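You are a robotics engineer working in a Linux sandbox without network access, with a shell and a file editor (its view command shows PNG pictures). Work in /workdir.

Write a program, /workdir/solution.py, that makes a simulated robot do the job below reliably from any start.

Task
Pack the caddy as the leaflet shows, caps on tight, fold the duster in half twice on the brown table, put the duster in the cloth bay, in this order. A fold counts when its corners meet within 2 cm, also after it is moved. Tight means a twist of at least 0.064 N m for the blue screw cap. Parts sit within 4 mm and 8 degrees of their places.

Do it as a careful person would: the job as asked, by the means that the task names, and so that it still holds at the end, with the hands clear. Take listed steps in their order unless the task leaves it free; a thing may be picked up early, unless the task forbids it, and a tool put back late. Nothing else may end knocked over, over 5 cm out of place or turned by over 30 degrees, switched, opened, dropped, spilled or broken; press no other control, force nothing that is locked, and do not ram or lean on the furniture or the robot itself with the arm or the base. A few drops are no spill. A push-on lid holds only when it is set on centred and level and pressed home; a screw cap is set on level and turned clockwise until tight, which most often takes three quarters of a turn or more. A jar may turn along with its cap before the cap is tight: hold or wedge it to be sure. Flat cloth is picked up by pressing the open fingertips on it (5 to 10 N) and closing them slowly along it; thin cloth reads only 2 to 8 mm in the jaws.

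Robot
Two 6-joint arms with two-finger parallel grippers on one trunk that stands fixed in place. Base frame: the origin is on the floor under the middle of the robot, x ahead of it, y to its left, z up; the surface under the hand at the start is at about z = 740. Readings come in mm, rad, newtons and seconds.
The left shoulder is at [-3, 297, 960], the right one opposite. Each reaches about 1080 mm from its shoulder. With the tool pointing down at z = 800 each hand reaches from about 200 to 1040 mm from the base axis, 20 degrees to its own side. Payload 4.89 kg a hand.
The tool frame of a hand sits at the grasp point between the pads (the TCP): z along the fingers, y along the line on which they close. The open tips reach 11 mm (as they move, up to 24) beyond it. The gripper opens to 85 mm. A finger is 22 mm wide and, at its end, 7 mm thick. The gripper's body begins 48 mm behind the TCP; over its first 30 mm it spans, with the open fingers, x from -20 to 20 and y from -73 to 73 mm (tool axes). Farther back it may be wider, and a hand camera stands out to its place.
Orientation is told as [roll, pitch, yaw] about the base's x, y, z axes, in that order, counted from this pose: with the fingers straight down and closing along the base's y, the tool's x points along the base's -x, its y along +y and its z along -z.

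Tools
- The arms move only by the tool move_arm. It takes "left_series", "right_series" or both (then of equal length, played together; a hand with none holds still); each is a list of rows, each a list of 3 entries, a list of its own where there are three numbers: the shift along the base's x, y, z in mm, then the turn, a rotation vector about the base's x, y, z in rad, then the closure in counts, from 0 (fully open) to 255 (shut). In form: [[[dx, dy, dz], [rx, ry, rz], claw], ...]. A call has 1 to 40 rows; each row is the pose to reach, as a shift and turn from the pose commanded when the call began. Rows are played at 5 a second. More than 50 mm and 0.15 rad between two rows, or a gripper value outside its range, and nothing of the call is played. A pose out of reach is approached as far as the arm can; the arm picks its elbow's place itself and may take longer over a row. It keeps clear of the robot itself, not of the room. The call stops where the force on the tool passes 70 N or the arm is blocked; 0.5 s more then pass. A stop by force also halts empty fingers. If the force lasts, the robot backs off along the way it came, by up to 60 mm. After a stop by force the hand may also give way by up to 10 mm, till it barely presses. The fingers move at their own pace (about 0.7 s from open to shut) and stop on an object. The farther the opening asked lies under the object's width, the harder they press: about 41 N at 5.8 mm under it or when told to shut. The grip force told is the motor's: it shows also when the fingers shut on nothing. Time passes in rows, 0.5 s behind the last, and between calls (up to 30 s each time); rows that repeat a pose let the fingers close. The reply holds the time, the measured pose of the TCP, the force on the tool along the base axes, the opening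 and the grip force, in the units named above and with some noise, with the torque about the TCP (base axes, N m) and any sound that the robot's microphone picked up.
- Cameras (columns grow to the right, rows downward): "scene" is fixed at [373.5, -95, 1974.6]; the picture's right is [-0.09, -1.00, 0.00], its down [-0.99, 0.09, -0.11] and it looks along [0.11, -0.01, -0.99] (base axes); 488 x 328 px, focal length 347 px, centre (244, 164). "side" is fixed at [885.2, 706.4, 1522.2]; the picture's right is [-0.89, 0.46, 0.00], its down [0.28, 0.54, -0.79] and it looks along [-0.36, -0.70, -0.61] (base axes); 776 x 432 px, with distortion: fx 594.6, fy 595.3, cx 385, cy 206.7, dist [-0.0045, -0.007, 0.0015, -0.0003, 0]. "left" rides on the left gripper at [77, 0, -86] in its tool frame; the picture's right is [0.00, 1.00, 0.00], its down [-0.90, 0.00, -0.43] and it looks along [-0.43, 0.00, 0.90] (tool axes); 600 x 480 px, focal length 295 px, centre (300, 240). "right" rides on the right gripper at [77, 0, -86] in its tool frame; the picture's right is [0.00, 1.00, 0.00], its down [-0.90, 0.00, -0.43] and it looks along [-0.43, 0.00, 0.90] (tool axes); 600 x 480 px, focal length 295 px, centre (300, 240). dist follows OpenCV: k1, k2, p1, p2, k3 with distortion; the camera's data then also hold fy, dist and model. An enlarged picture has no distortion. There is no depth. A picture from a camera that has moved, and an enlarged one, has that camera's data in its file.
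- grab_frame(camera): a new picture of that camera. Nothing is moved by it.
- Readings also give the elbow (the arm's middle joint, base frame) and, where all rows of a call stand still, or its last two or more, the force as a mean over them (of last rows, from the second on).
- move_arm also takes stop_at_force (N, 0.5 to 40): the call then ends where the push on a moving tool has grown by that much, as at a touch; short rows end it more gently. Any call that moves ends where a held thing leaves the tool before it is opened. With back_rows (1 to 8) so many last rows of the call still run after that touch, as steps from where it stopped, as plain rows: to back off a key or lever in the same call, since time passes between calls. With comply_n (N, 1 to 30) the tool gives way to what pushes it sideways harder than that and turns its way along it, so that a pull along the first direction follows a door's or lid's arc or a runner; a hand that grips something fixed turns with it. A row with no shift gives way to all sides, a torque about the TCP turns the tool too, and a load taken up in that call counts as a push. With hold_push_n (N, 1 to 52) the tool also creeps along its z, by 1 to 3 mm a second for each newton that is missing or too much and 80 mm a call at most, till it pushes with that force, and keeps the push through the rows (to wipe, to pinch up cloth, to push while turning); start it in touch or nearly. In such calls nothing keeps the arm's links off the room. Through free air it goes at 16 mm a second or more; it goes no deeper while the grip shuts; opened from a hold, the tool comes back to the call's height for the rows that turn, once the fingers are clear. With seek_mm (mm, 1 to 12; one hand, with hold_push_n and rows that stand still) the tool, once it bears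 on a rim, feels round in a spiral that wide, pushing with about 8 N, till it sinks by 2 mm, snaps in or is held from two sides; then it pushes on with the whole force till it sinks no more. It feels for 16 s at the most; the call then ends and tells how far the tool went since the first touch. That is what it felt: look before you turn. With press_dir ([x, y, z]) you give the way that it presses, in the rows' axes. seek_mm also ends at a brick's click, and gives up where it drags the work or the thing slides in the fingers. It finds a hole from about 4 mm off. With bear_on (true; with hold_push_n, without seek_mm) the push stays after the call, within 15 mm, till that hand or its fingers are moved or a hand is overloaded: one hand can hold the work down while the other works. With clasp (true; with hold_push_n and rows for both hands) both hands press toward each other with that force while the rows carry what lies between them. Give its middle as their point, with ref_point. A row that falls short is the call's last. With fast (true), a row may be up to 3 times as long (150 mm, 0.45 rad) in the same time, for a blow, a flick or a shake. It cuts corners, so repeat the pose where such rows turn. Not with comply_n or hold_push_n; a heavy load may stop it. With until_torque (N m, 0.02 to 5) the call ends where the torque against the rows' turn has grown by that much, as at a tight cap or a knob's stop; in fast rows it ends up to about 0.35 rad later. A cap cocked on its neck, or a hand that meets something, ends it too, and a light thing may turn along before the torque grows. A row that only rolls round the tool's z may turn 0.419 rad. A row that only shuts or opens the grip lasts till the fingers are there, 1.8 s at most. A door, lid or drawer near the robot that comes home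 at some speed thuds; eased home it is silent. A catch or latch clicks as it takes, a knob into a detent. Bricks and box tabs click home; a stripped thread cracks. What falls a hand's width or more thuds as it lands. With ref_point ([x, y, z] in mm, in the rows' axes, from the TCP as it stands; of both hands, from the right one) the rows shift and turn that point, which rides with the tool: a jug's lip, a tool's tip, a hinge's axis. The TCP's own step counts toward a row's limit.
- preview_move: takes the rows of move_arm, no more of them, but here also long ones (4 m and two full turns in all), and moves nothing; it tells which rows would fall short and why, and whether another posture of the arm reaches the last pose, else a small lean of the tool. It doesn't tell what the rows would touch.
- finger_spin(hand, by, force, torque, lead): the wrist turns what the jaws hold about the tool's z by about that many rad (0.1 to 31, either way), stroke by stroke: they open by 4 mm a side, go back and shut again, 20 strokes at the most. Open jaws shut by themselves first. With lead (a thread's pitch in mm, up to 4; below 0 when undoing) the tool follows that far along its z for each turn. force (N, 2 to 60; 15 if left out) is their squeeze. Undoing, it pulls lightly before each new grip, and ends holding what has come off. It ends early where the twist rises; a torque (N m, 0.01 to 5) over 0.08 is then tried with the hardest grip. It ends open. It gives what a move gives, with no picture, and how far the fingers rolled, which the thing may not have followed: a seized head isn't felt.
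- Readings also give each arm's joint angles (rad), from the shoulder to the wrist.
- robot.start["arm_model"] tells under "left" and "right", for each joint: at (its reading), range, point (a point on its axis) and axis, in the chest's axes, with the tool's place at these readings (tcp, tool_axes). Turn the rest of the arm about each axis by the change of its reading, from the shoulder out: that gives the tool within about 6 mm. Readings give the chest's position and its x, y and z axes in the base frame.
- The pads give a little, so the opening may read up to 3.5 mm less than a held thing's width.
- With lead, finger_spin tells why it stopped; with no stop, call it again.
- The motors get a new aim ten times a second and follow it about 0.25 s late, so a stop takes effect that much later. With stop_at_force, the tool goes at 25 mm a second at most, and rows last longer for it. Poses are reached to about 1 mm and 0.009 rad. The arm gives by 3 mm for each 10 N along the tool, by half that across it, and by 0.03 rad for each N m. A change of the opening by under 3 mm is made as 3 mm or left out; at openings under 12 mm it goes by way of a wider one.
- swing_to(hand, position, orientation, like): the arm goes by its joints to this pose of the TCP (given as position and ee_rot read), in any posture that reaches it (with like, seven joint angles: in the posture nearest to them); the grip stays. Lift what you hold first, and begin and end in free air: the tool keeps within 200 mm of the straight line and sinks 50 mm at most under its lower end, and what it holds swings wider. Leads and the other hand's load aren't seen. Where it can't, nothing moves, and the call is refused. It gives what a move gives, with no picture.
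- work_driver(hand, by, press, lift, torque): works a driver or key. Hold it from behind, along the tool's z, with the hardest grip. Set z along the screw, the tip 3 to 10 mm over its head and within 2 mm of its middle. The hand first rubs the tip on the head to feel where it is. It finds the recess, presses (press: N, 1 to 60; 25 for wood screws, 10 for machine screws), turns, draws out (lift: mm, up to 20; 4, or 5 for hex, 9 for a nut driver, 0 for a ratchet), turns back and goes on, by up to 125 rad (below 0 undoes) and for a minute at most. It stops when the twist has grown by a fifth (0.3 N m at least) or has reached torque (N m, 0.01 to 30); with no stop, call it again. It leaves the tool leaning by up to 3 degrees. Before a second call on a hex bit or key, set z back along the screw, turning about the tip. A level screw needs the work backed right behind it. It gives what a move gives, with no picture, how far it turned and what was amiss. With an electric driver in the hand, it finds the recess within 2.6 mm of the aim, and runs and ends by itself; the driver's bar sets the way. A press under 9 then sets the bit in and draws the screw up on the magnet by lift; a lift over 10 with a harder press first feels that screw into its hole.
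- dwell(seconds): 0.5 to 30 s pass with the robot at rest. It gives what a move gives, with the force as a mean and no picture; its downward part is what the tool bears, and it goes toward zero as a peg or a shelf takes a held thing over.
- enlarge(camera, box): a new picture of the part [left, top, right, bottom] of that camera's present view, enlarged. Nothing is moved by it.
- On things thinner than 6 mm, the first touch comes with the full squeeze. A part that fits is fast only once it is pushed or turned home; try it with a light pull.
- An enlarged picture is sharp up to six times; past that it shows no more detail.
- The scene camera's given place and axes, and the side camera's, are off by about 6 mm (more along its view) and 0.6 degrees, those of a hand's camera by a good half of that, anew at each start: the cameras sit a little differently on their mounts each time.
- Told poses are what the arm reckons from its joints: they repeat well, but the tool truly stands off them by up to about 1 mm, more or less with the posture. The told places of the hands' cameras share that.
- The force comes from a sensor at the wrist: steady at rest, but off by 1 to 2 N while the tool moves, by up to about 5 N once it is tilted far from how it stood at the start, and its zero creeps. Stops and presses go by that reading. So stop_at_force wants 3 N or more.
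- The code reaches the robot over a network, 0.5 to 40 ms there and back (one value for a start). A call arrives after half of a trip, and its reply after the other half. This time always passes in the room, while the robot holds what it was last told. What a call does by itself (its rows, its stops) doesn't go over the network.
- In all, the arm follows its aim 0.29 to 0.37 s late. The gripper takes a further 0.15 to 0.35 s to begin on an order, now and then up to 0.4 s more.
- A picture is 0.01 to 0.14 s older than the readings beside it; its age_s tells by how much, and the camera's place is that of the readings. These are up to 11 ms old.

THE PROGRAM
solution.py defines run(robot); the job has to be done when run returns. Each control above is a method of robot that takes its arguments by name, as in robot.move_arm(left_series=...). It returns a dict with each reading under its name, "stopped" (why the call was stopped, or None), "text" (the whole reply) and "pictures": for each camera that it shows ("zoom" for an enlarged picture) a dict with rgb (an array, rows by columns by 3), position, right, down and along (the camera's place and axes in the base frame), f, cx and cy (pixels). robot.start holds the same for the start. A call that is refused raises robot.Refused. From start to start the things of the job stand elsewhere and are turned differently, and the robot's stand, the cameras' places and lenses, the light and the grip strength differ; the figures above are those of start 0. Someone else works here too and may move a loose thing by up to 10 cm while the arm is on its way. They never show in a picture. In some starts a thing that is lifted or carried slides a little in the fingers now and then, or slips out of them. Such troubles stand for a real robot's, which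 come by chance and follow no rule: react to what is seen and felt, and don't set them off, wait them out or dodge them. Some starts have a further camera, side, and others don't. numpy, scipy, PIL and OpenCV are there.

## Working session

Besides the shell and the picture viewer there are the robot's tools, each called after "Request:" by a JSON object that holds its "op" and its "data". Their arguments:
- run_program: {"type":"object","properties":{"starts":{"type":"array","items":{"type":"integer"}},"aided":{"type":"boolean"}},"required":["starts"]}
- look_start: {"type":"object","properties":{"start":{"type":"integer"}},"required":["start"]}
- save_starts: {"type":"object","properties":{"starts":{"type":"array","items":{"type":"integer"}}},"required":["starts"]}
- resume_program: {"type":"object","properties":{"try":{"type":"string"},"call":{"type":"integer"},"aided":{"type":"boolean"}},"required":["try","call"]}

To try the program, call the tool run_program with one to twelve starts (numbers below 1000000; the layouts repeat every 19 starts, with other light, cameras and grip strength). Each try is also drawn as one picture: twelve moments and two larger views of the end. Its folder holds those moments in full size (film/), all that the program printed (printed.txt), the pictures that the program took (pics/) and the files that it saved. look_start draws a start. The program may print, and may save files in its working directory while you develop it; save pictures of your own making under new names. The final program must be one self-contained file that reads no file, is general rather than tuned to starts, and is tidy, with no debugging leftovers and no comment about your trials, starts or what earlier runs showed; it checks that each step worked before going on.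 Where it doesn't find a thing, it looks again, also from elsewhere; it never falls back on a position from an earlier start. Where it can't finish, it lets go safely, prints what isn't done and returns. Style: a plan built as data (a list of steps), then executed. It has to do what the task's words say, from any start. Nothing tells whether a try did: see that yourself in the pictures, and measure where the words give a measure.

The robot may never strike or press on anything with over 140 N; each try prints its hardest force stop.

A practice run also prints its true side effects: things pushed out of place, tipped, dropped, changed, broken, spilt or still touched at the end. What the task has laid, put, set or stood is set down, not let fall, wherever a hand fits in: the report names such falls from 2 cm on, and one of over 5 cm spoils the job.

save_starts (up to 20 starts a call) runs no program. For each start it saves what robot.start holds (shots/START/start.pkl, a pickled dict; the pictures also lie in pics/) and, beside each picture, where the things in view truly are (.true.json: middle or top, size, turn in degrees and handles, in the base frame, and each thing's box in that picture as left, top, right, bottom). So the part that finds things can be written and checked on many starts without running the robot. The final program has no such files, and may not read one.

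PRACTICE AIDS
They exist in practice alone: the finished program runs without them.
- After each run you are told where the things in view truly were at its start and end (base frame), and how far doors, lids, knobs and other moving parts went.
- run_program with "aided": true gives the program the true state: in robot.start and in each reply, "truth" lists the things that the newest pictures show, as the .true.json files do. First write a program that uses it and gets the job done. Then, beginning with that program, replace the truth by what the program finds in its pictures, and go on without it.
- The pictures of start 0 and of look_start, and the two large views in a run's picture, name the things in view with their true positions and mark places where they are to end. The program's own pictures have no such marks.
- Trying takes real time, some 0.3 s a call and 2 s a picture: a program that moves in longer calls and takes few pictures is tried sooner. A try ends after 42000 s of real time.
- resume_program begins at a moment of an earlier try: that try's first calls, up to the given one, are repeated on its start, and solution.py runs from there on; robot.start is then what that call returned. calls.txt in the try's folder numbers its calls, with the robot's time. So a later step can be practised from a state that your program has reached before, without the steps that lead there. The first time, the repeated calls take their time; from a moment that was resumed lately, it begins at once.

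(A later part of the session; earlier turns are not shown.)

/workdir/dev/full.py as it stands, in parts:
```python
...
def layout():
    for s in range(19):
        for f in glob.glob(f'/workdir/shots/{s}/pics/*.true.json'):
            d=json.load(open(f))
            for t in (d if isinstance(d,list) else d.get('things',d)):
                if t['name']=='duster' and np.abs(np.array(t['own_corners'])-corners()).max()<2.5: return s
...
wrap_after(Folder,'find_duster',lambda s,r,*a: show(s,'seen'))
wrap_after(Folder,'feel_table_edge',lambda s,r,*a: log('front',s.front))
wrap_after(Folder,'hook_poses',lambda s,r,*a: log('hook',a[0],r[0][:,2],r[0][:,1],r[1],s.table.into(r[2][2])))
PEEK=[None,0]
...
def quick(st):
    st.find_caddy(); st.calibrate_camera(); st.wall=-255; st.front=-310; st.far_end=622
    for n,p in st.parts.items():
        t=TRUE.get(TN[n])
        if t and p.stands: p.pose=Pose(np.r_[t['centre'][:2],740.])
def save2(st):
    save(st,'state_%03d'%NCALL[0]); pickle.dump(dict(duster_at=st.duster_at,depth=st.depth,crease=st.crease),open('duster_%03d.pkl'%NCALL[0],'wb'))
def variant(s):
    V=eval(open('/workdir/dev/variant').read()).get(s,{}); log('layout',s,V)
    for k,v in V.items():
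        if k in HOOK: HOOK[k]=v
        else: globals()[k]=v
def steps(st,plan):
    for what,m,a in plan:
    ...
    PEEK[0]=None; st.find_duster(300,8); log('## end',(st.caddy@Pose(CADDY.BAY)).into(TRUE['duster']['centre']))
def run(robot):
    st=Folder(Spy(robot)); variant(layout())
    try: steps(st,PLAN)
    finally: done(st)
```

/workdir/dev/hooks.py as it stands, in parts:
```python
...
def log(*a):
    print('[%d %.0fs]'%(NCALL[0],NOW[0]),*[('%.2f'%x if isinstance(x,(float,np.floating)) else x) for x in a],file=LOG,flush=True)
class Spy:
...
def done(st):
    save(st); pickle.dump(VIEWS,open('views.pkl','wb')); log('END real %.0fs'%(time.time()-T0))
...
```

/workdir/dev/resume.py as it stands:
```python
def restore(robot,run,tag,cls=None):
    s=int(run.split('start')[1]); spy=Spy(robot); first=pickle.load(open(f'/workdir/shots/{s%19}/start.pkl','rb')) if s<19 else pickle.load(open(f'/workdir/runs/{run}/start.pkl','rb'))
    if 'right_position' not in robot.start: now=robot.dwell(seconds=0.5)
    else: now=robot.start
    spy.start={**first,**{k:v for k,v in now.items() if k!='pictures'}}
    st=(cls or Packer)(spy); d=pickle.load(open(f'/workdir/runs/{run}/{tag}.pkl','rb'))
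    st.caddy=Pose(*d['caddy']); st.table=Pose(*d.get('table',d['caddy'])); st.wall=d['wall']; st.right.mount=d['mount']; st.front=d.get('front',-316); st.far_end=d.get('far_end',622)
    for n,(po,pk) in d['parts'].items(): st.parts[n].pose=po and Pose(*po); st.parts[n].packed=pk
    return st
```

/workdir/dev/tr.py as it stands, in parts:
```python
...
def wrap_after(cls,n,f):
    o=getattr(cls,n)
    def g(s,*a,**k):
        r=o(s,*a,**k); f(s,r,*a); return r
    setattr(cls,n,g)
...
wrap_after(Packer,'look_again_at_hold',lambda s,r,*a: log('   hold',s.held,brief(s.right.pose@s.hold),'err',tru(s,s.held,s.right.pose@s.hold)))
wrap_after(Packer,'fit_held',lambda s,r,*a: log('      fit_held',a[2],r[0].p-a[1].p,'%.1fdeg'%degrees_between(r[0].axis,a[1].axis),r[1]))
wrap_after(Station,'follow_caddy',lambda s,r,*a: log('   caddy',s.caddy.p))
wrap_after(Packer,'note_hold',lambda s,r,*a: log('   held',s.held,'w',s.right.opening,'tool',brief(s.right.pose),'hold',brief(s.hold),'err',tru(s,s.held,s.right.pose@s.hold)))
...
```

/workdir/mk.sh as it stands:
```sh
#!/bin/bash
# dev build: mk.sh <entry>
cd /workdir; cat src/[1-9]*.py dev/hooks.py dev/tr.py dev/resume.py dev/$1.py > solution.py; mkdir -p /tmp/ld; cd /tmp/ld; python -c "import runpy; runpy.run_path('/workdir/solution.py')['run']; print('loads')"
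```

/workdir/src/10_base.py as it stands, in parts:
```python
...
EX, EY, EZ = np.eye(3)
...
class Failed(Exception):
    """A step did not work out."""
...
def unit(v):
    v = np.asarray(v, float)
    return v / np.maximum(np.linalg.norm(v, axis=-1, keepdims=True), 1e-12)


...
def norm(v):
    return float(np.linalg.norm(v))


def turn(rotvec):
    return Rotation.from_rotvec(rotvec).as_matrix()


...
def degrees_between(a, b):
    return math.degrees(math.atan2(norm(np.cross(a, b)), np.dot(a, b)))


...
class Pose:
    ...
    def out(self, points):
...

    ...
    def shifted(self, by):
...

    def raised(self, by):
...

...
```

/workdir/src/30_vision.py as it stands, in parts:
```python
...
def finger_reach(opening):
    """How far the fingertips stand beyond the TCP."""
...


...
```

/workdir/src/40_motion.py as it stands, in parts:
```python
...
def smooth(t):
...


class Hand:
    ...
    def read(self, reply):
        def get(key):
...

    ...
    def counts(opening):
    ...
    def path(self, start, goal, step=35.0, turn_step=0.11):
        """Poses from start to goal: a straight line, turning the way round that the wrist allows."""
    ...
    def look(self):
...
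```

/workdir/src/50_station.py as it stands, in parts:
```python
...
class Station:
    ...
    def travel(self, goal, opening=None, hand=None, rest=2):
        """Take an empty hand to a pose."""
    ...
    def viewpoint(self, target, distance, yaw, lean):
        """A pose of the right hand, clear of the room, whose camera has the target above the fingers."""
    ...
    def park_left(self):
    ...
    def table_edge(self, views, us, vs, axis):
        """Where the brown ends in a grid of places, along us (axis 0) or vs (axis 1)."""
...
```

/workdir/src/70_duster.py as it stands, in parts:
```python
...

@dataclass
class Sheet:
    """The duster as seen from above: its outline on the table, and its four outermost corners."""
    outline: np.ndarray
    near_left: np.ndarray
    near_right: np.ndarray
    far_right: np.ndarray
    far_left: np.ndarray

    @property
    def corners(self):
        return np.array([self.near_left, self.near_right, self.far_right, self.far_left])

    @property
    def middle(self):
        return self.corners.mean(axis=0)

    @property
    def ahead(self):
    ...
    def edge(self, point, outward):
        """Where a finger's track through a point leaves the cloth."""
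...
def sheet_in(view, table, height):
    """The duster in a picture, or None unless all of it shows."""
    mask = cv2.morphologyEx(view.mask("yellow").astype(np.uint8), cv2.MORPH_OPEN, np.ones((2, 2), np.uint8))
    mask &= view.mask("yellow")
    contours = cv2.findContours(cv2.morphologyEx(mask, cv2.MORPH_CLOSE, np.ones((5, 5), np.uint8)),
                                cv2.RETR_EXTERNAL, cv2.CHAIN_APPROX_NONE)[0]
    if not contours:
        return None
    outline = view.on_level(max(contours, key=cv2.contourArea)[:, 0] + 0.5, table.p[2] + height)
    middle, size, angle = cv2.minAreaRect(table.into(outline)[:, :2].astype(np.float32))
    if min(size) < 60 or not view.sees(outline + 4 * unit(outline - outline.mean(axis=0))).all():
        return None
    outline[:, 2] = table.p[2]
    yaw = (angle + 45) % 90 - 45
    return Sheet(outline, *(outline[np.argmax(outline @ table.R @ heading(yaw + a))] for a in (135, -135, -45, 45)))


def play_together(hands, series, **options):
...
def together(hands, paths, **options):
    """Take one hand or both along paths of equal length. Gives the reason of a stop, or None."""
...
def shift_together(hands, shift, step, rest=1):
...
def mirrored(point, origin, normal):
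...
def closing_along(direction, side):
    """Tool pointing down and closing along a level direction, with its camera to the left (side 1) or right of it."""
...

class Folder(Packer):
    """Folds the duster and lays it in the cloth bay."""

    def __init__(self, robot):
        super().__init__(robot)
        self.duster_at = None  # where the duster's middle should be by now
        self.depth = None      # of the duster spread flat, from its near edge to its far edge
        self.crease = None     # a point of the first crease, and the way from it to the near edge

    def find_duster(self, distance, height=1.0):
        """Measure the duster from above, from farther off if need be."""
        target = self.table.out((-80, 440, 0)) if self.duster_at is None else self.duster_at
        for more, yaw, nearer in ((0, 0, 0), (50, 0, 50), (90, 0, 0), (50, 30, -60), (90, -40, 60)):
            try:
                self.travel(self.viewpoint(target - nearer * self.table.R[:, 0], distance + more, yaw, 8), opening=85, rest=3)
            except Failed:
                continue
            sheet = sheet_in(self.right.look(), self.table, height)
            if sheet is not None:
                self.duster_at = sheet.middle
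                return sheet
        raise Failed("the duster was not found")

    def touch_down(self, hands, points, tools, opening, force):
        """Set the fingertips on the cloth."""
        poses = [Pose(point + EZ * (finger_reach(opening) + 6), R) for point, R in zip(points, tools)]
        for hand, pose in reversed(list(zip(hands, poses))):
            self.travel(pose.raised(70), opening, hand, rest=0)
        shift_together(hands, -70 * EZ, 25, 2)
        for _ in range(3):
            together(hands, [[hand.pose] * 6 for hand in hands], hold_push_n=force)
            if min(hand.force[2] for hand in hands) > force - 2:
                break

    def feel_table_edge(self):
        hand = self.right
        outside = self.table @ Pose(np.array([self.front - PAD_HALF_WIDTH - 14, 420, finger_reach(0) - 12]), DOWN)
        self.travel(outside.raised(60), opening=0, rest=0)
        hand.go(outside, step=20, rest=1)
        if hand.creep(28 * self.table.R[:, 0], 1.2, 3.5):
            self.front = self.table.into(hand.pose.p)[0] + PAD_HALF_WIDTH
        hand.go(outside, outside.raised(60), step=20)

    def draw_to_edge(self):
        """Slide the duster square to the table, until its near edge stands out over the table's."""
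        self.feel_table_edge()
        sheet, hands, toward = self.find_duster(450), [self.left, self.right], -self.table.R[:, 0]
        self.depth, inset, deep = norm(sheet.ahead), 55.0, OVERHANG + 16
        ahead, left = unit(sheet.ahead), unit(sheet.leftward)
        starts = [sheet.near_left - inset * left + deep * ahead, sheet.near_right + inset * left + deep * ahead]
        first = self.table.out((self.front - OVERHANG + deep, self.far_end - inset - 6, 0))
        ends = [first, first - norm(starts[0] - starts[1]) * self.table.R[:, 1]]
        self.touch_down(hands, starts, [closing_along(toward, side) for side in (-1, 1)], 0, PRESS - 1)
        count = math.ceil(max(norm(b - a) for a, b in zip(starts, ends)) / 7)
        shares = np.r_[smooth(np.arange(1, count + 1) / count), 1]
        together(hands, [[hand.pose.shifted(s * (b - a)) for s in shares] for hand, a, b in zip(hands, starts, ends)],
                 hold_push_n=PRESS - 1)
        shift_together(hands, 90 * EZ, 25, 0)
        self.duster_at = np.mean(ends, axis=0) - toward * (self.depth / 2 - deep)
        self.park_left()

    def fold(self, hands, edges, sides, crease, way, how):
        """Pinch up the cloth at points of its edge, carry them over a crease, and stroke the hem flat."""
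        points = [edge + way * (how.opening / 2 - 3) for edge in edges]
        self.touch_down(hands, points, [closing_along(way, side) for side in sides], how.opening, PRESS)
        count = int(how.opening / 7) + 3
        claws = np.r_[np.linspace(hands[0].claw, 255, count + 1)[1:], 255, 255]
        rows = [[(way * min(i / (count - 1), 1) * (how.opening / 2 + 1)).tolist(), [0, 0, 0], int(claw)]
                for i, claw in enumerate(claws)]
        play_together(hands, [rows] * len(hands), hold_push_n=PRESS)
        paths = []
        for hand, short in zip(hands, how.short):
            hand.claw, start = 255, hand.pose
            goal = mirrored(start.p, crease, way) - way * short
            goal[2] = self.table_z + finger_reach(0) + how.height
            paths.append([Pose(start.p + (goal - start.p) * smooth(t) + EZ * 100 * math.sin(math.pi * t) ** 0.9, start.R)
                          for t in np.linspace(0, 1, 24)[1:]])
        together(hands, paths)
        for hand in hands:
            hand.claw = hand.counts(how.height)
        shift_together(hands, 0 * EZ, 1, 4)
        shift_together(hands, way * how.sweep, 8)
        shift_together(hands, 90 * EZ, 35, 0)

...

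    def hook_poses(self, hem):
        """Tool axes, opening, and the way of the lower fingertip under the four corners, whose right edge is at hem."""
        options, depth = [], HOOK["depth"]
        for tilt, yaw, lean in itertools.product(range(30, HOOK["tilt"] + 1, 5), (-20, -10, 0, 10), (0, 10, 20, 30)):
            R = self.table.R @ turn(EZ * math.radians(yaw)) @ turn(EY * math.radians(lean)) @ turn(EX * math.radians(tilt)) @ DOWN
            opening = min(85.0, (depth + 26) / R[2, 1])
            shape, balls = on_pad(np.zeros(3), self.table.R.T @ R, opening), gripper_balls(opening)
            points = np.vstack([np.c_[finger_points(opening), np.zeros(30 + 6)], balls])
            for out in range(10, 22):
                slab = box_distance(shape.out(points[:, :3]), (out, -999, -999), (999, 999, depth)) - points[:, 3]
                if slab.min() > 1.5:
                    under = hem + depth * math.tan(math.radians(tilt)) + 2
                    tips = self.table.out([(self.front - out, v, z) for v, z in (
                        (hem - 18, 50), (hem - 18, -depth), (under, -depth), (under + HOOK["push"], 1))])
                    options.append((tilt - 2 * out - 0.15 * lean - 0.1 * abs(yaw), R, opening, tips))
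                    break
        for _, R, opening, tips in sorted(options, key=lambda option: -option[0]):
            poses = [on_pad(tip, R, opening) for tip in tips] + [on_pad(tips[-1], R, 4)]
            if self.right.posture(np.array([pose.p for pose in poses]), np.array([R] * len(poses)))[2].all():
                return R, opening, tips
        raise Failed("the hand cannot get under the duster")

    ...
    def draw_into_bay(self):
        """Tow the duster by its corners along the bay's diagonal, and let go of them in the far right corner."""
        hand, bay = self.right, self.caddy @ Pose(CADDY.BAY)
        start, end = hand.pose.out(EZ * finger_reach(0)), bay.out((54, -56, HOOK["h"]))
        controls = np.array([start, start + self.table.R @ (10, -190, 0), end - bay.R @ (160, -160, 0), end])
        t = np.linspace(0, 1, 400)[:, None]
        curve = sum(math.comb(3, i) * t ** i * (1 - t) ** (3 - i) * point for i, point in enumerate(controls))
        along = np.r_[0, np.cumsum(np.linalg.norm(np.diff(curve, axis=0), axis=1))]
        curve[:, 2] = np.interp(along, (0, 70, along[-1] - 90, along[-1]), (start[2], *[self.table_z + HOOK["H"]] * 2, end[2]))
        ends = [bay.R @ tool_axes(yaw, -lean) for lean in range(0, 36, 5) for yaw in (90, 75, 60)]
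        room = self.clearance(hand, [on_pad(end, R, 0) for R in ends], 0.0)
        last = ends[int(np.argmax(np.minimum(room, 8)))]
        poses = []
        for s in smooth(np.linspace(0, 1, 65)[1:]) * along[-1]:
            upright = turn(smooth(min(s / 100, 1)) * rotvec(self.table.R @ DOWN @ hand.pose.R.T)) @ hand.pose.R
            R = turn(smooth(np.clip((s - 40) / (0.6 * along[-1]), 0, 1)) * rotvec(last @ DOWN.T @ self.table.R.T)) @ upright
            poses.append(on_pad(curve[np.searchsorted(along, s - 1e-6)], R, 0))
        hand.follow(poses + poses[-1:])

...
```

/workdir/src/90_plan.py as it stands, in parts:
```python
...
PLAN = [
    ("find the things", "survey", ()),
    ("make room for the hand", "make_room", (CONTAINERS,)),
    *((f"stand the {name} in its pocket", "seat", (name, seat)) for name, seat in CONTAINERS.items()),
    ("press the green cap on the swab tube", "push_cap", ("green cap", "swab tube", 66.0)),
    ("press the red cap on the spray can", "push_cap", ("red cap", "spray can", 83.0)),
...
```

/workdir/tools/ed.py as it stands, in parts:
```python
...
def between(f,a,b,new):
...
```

```bash
cd /workdir && python - <<'E'
import sys; sys.path.insert(0,'tools'); from ed import *
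f='src/70_duster.py'
between(f,'@dataclass\nclass Fold:','class Folder','''@dataclass
class Fold:
    opening: float  # of the jaws as they are set on the cloth
    tilt: float     # degrees by which the tool leans, so that the outer finger bears on the table
    inset: float    # from a corner along the edge to the pinch
    short: tuple    # each pinch is laid down this far short of its place, as the hem springs out
    height: float   # of the fingertips as they let go, and the opening then
    sweep: float    # they then move on by this much, to turn the hem over


FIRST_FOLD = Fold(36, 0, 62, (14, 20), 16, 45)
SECOND_FOLD = Fold(42, 6, 80, (26,), 20, 52)
PRESS = 7.0
OVERHANG = 18.0  # the duster's near edge is slid this far over the table's, so that a finger gets under the folds
HOOK = dict(depth=16.0, tilt=50, push=0.0, H=70.0, h=10.0, release=14, sweep=16, x=42, y=-62, top=1)


''')
between(f,'    def find_duster','    def fold(self','''    def find_duster(self, distance, height=1.0):
        """Measure the duster from above, from farther off if need be."""
        target = self.table.out((-80, 440, 0)) if self.duster_at is None else self.duster_at
        for more, yaw, nearer in ((0, 0, 0), (50, 0, 50), (90, 0, 0), (50, 30, -60), (90, -40, 60)):
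            try:
                self.travel(self.viewpoint(target - nearer * self.table.R[:, 0], distance + more, yaw, 8), opening=85, rest=3)
            except Failed:
                continue
            sheet = sheet_in(self.right.look(), self.table, height)
            if sheet is not None:
                self.duster_at = sheet.middle
                return sheet
        raise Failed("the duster was not found")

    def touch_down(self, hands, points, tools, opening, force):
        """Set the fingertips on the cloth, with the middle between them at the points."""
        poses = [Pose(point - R[:, 2] * finger_reach(opening) + EZ * (6 + abs(R[2, 1]) * opening / 2), R)
                 for point, R in zip(points, tools)]
        for hand, pose in reversed(list(zip(hands, poses))):
            self.travel(pose.raised(70), opening, hand, rest=0)
        shift_together(hands, -70 * EZ, 25, 2)
        for _ in range(3):
            together(hands, [[hand.pose] * 6 for hand in hands], hold_push_n=force, press_dir=[0, 0, -1])
            if min(hand.force[2] for hand in hands) > force - 2:
                break

    def draw_to_edge(self):
        """Slide the duster square to the table, until its near edge stands out over the table's."""
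        sheet, hands, toward = self.find_duster(450), [self.left, self.right], -self.table.R[:, 0]
        self.far_end = self.table_edge([sheet.view], self.front + np.arange(20.0, 400, 8), np.arange(200.0, 800, 2), 1)
        self.depth, inset, deep = norm(sheet.ahead), 55.0, OVERHANG + 16
        ahead, left = unit(sheet.ahead), unit(sheet.leftward)
        starts = [sheet.near_left - inset * left + deep * ahead, sheet.near_right + inset * left + deep * ahead]
        first = self.table.out((self.front - OVERHANG + deep, self.far_end - inset - 28, 0))
        ends = [first, first - norm(starts[0] - starts[1]) * self.table.R[:, 1]]
        self.touch_down(hands, starts, [closing_along(toward, side) for side in (-1, 1)], 0, PRESS - 1)
        count = math.ceil(max(norm(b - a) for a, b in zip(starts, ends)) / 7)
        shares = np.r_[smooth(np.arange(1, count + 1) / count), 1]
        together(hands, [[hand.pose.shifted(s * (b - a)) for s in shares] for hand, a, b in zip(hands, starts, ends)],
                 hold_push_n=PRESS - 1)
        shift_together(hands, 90 * EZ, 25, 0)
        self.duster_at = np.mean(ends, axis=0) - toward * (self.depth / 2 - deep)
        self.park_left()

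''')
between(f,'    def fold(self','    def hook_poses','''    def fold(self, hands, edges, places, sides, way, how):
        """Pinch up the cloth at points of its edge, carry these over to their places, and stroke the hem flat."""
        upright = [closing_along(way, side) for side in sides]
        lean = np.cross(way, EZ) * math.radians(how.tilt)
        self.touch_down(hands, [edge + way * (how.opening / 2 - 3) for edge in edges], [turn(lean) @ R for R in upright],
                        how.opening, PRESS)
        count = int(how.opening / 7) + 3
        claws = np.r_[np.linspace(hands[0].claw, 255, count + 1)[1:], 255, 255]
        rows = [[(way * min(i / (count - 1), 1) * (how.opening / 2 + 1)).tolist(), [0, 0, 0], int(claw)]
                for i, claw in enumerate(claws)]
        play_together(hands, [rows] * len(hands), hold_push_n=PRESS, press_dir=[0, 0, -1])
        paths = []
        for hand, place, short, R in zip(hands, places, how.short, upright):
            hand.claw, start = 255, hand.pose.p
            goal = place - way * (how.opening - 2 + short) + EZ * (finger_reach(0) + how.height)
            paths.append([Pose(start + (goal - start) * smooth(t) + EZ * 100 * math.sin(math.pi * t) ** 0.9,
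                               turn(lean * (1 - smooth(t))) @ R) for t in np.linspace(0, 1, 24)[1:]])
        together(hands, paths)
        for hand in hands:
            hand.claw = hand.counts(how.height)
        shift_together(hands, 0 * EZ, 1, 4)
        shift_together(hands, way * how.sweep, 8)
        shift_together(hands, 90 * EZ, 35, 0)

    def first_fold(self):
        sheet = self.find_duster(450)
        across = unit(sheet.far_left - sheet.far_right)
        way, inset = np.cross(EZ, across), FIRST_FOLD.inset
        edges = [sheet.edge(point, -way) for point in (sheet.far_left - inset * across, sheet.far_right + inset * across)]
        self.crease = (sheet.far_left + sheet.far_right + way * self.depth) / 2, way
        skew = -across * (sheet.ahead @ across)
        places = [mirrored(edge, *self.crease) + skew for edge in edges]
        self.fold([self.left, self.right], edges, places, (-1, 1), way, FIRST_FOLD)
        self.duster_at = self.crease[0] + way * self.depth / 4
        self.park_left()

    def second_fold(self):
        sheet = self.find_duster(380, 4)
        point, toward = self.crease
        way, point = np.cross(EZ, toward), point + toward * (self.depth / 2 - SECOND_FOLD.inset)
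        left, right = sheet.edge(point, -way), sheet.edge(point, way)
        self.fold([self.right], [left], [right], (-1,), way, SECOND_FOLD)
        self.duster_at = (left + 3 * right) / 4

''')
sub(f,'''    outline: np.ndarray
    near_left''','''    view: View
    outline: np.ndarray
    near_left''')
sub(f,'return Sheet(outline, *','return Sheet(view, outline, *')
sub(f,'(under + HOOK["push"], 1))','(under + HOOK["push"], HOOK["top"]))')
sub(f,'bay.out((54, -56, HOOK["h"]))','bay.out((HOOK["x"], HOOK["y"], HOOK["h"]))')
f='dev/full.py'
sub(f,"wrap_after(Folder,'feel_table_edge',lambda s,r,*a: log('front',s.front))\n","")
sub(f,"st.wall=-255; st.front=-310; st.far_end=622","st.wall=-257; st.front=-315")
sub(f,"        if k in HOOK: HOOK[k]=v\n","        if k in HOOK: HOOK[k]=v\n        elif k[:3] in('f1_','f2_'): setattr(FIRST_FOLD if k[1]=='1' else SECOND_FOLD,k[3:],v)\n")
sub('dev/hooks.py',"wrap_after(Packer,'fit_held',lambda s,r,*a: log('      fit_held',a[2],r[0].p-a[1].p,'%.1fdeg'%degrees_between(r[0].axis,a[1].axis),r[1]))\n","")
E
cat > dev/cloth.py <<'E'
exec(open('/workdir/dev/full.py').read().split('def run(')[0])
def run(robot):
    st=Folder(Spy(robot)); variant(layout())
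    try:
        quick(st); save2(st); steps(st,PLAN[[p[1] for p in PLAN].index('draw_to_edge'):])
    finally: done(st)
E
grep -n "^def quick" -A5 dev/full.py; python - <<'E'
import numpy as np
from scipy.spatial.transform import Rotation as R
way=np.array([0,-1.,0]); print(R.from_rotvec(np.cross(way,[0,0,1])*.1).apply([0,0,-1]))
E
cat > dev/variant <<'E'
{0:dict(f2_tilt=4),1:dict(f2_tilt=4,depth=20),2:dict(f2_tilt=4,push=5),
3:dict(f2_tilt=7),4:dict(f2_tilt=7,depth=20),5:dict(f2_tilt=7,push=5),
7:dict(f2_tilt=10),9:dict(f2_tilt=10,depth=20),10:dict(f2_tilt=10,push=5),
12:dict(f2_tilt=14),16:dict(f2_tilt=14,depth=20),17:dict(f2_tilt=14,push=5)}
E
./mk.sh cloth
```

```text
28:def quick(st):
29-    st.find_caddy(); st.calibrate_camera(); st.wall=-257; st.front=-315
30-    for n,p in st.parts.items():
31-        t=TRUE.get(TN[n])
32-        if t and p.stands: p.pose=Pose(np.r_[t['centre'][:2],740.])
33-def save2(st):
[ 0.         -0.09983342 -0.99500417]Traceback (most recent call last):
  File "<stdin>", line 122, in <module>
  File "/workdir/tools/ed.py", line 2, in sub
    f='/workdir/'+f; s=open(f).read(); assert s.count(a)>=1,(f,a); open(f,'w').write(s.replace(a,b) if n==0 else s.replace(a,b,n))
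                                              ^^^^^^^^^^^^^
AssertionError: ('/workdir/dev/hooks.py', "wrap_after(Packer,'fit_held',lambda s,r,*a: log('      fit_held',a[2],r[0].p-a[1].p,'%.1fdeg'%degrees_between(r[0].axis,a[1].axis),r[1]))\n")
Traceback (most recent call last):
  File "<string>", line 1, in <module>
    import runpy; runpy.run_path('/workdir/solution.py')['run']; print('loads')
                  ~~~~~~~~~~~~~~^^^^^^^^^^^^^^^^^^^^^^^^
  File "/workdir/solution.py", line 1862, in <module>
    wrap_after(Packer,'fit_held',lambda s,r,*a: log('      fit_held',a[2],r[0].p-a[1].p,'%.1fdeg'%degrees_between(r[0].axis,a[1].axis),r[1]))
    ~~~~~~~~~~^^^^^^^^^^^^^^^^^^^^^^^^^^^^^^^^^^^^^^^^^^^^^^^^^^^^^^^^^^^^^^^^^^^^^^^^^^^^^^^^^^^^^^^^^^^^^^^^^^^^^^^^^^^^^^^^^^^^^^^^^^^^^^^
  File "/workdir/solution.py", line 1855, in wrap_after
    o=getattr(cls,n)
AttributeError: type object 'Packer' has no attribute 'fit_held'
```

```bash
cd /workdir && sed -i "/fit_held/d" dev/hooks.py && ./mk.sh cloth && wc -l solution.py
```

```text
Traceback (most recent call last):
  File "<string>", line 1, in <module>
    import runpy; runpy.run_path('/workdir/solution.py')['run']; print('loads')
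                  ~~~~~~~~~~~~~~^^^^^^^^^^^^^^^^^^^^^^^^
  File "/workdir/solution.py", line 1862, in <module>
    wrap_after(Packer,'fit_held',lambda s,r,*a: log('      fit_held',a[2],r[0].p-a[1].p,'%.1fdeg'%degrees_between(r[0].axis,a[1].axis),r[1]))
    ~~~~~~~~~~^^^^^^^^^^^^^^^^^^^^^^^^^^^^^^^^^^^^^^^^^^^^^^^^^^^^^^^^^^^^^^^^^^^^^^^^^^^^^^^^^^^^^^^^^^^^^^^^^^^^^^^^^^^^^^^^^^^^^^^^^^^^^^^
  File "/workdir/solution.py", line 1855, in wrap_after
    o=getattr(cls,n)
AttributeError: type object 'Packer' has no attribute 'fit_held'
```

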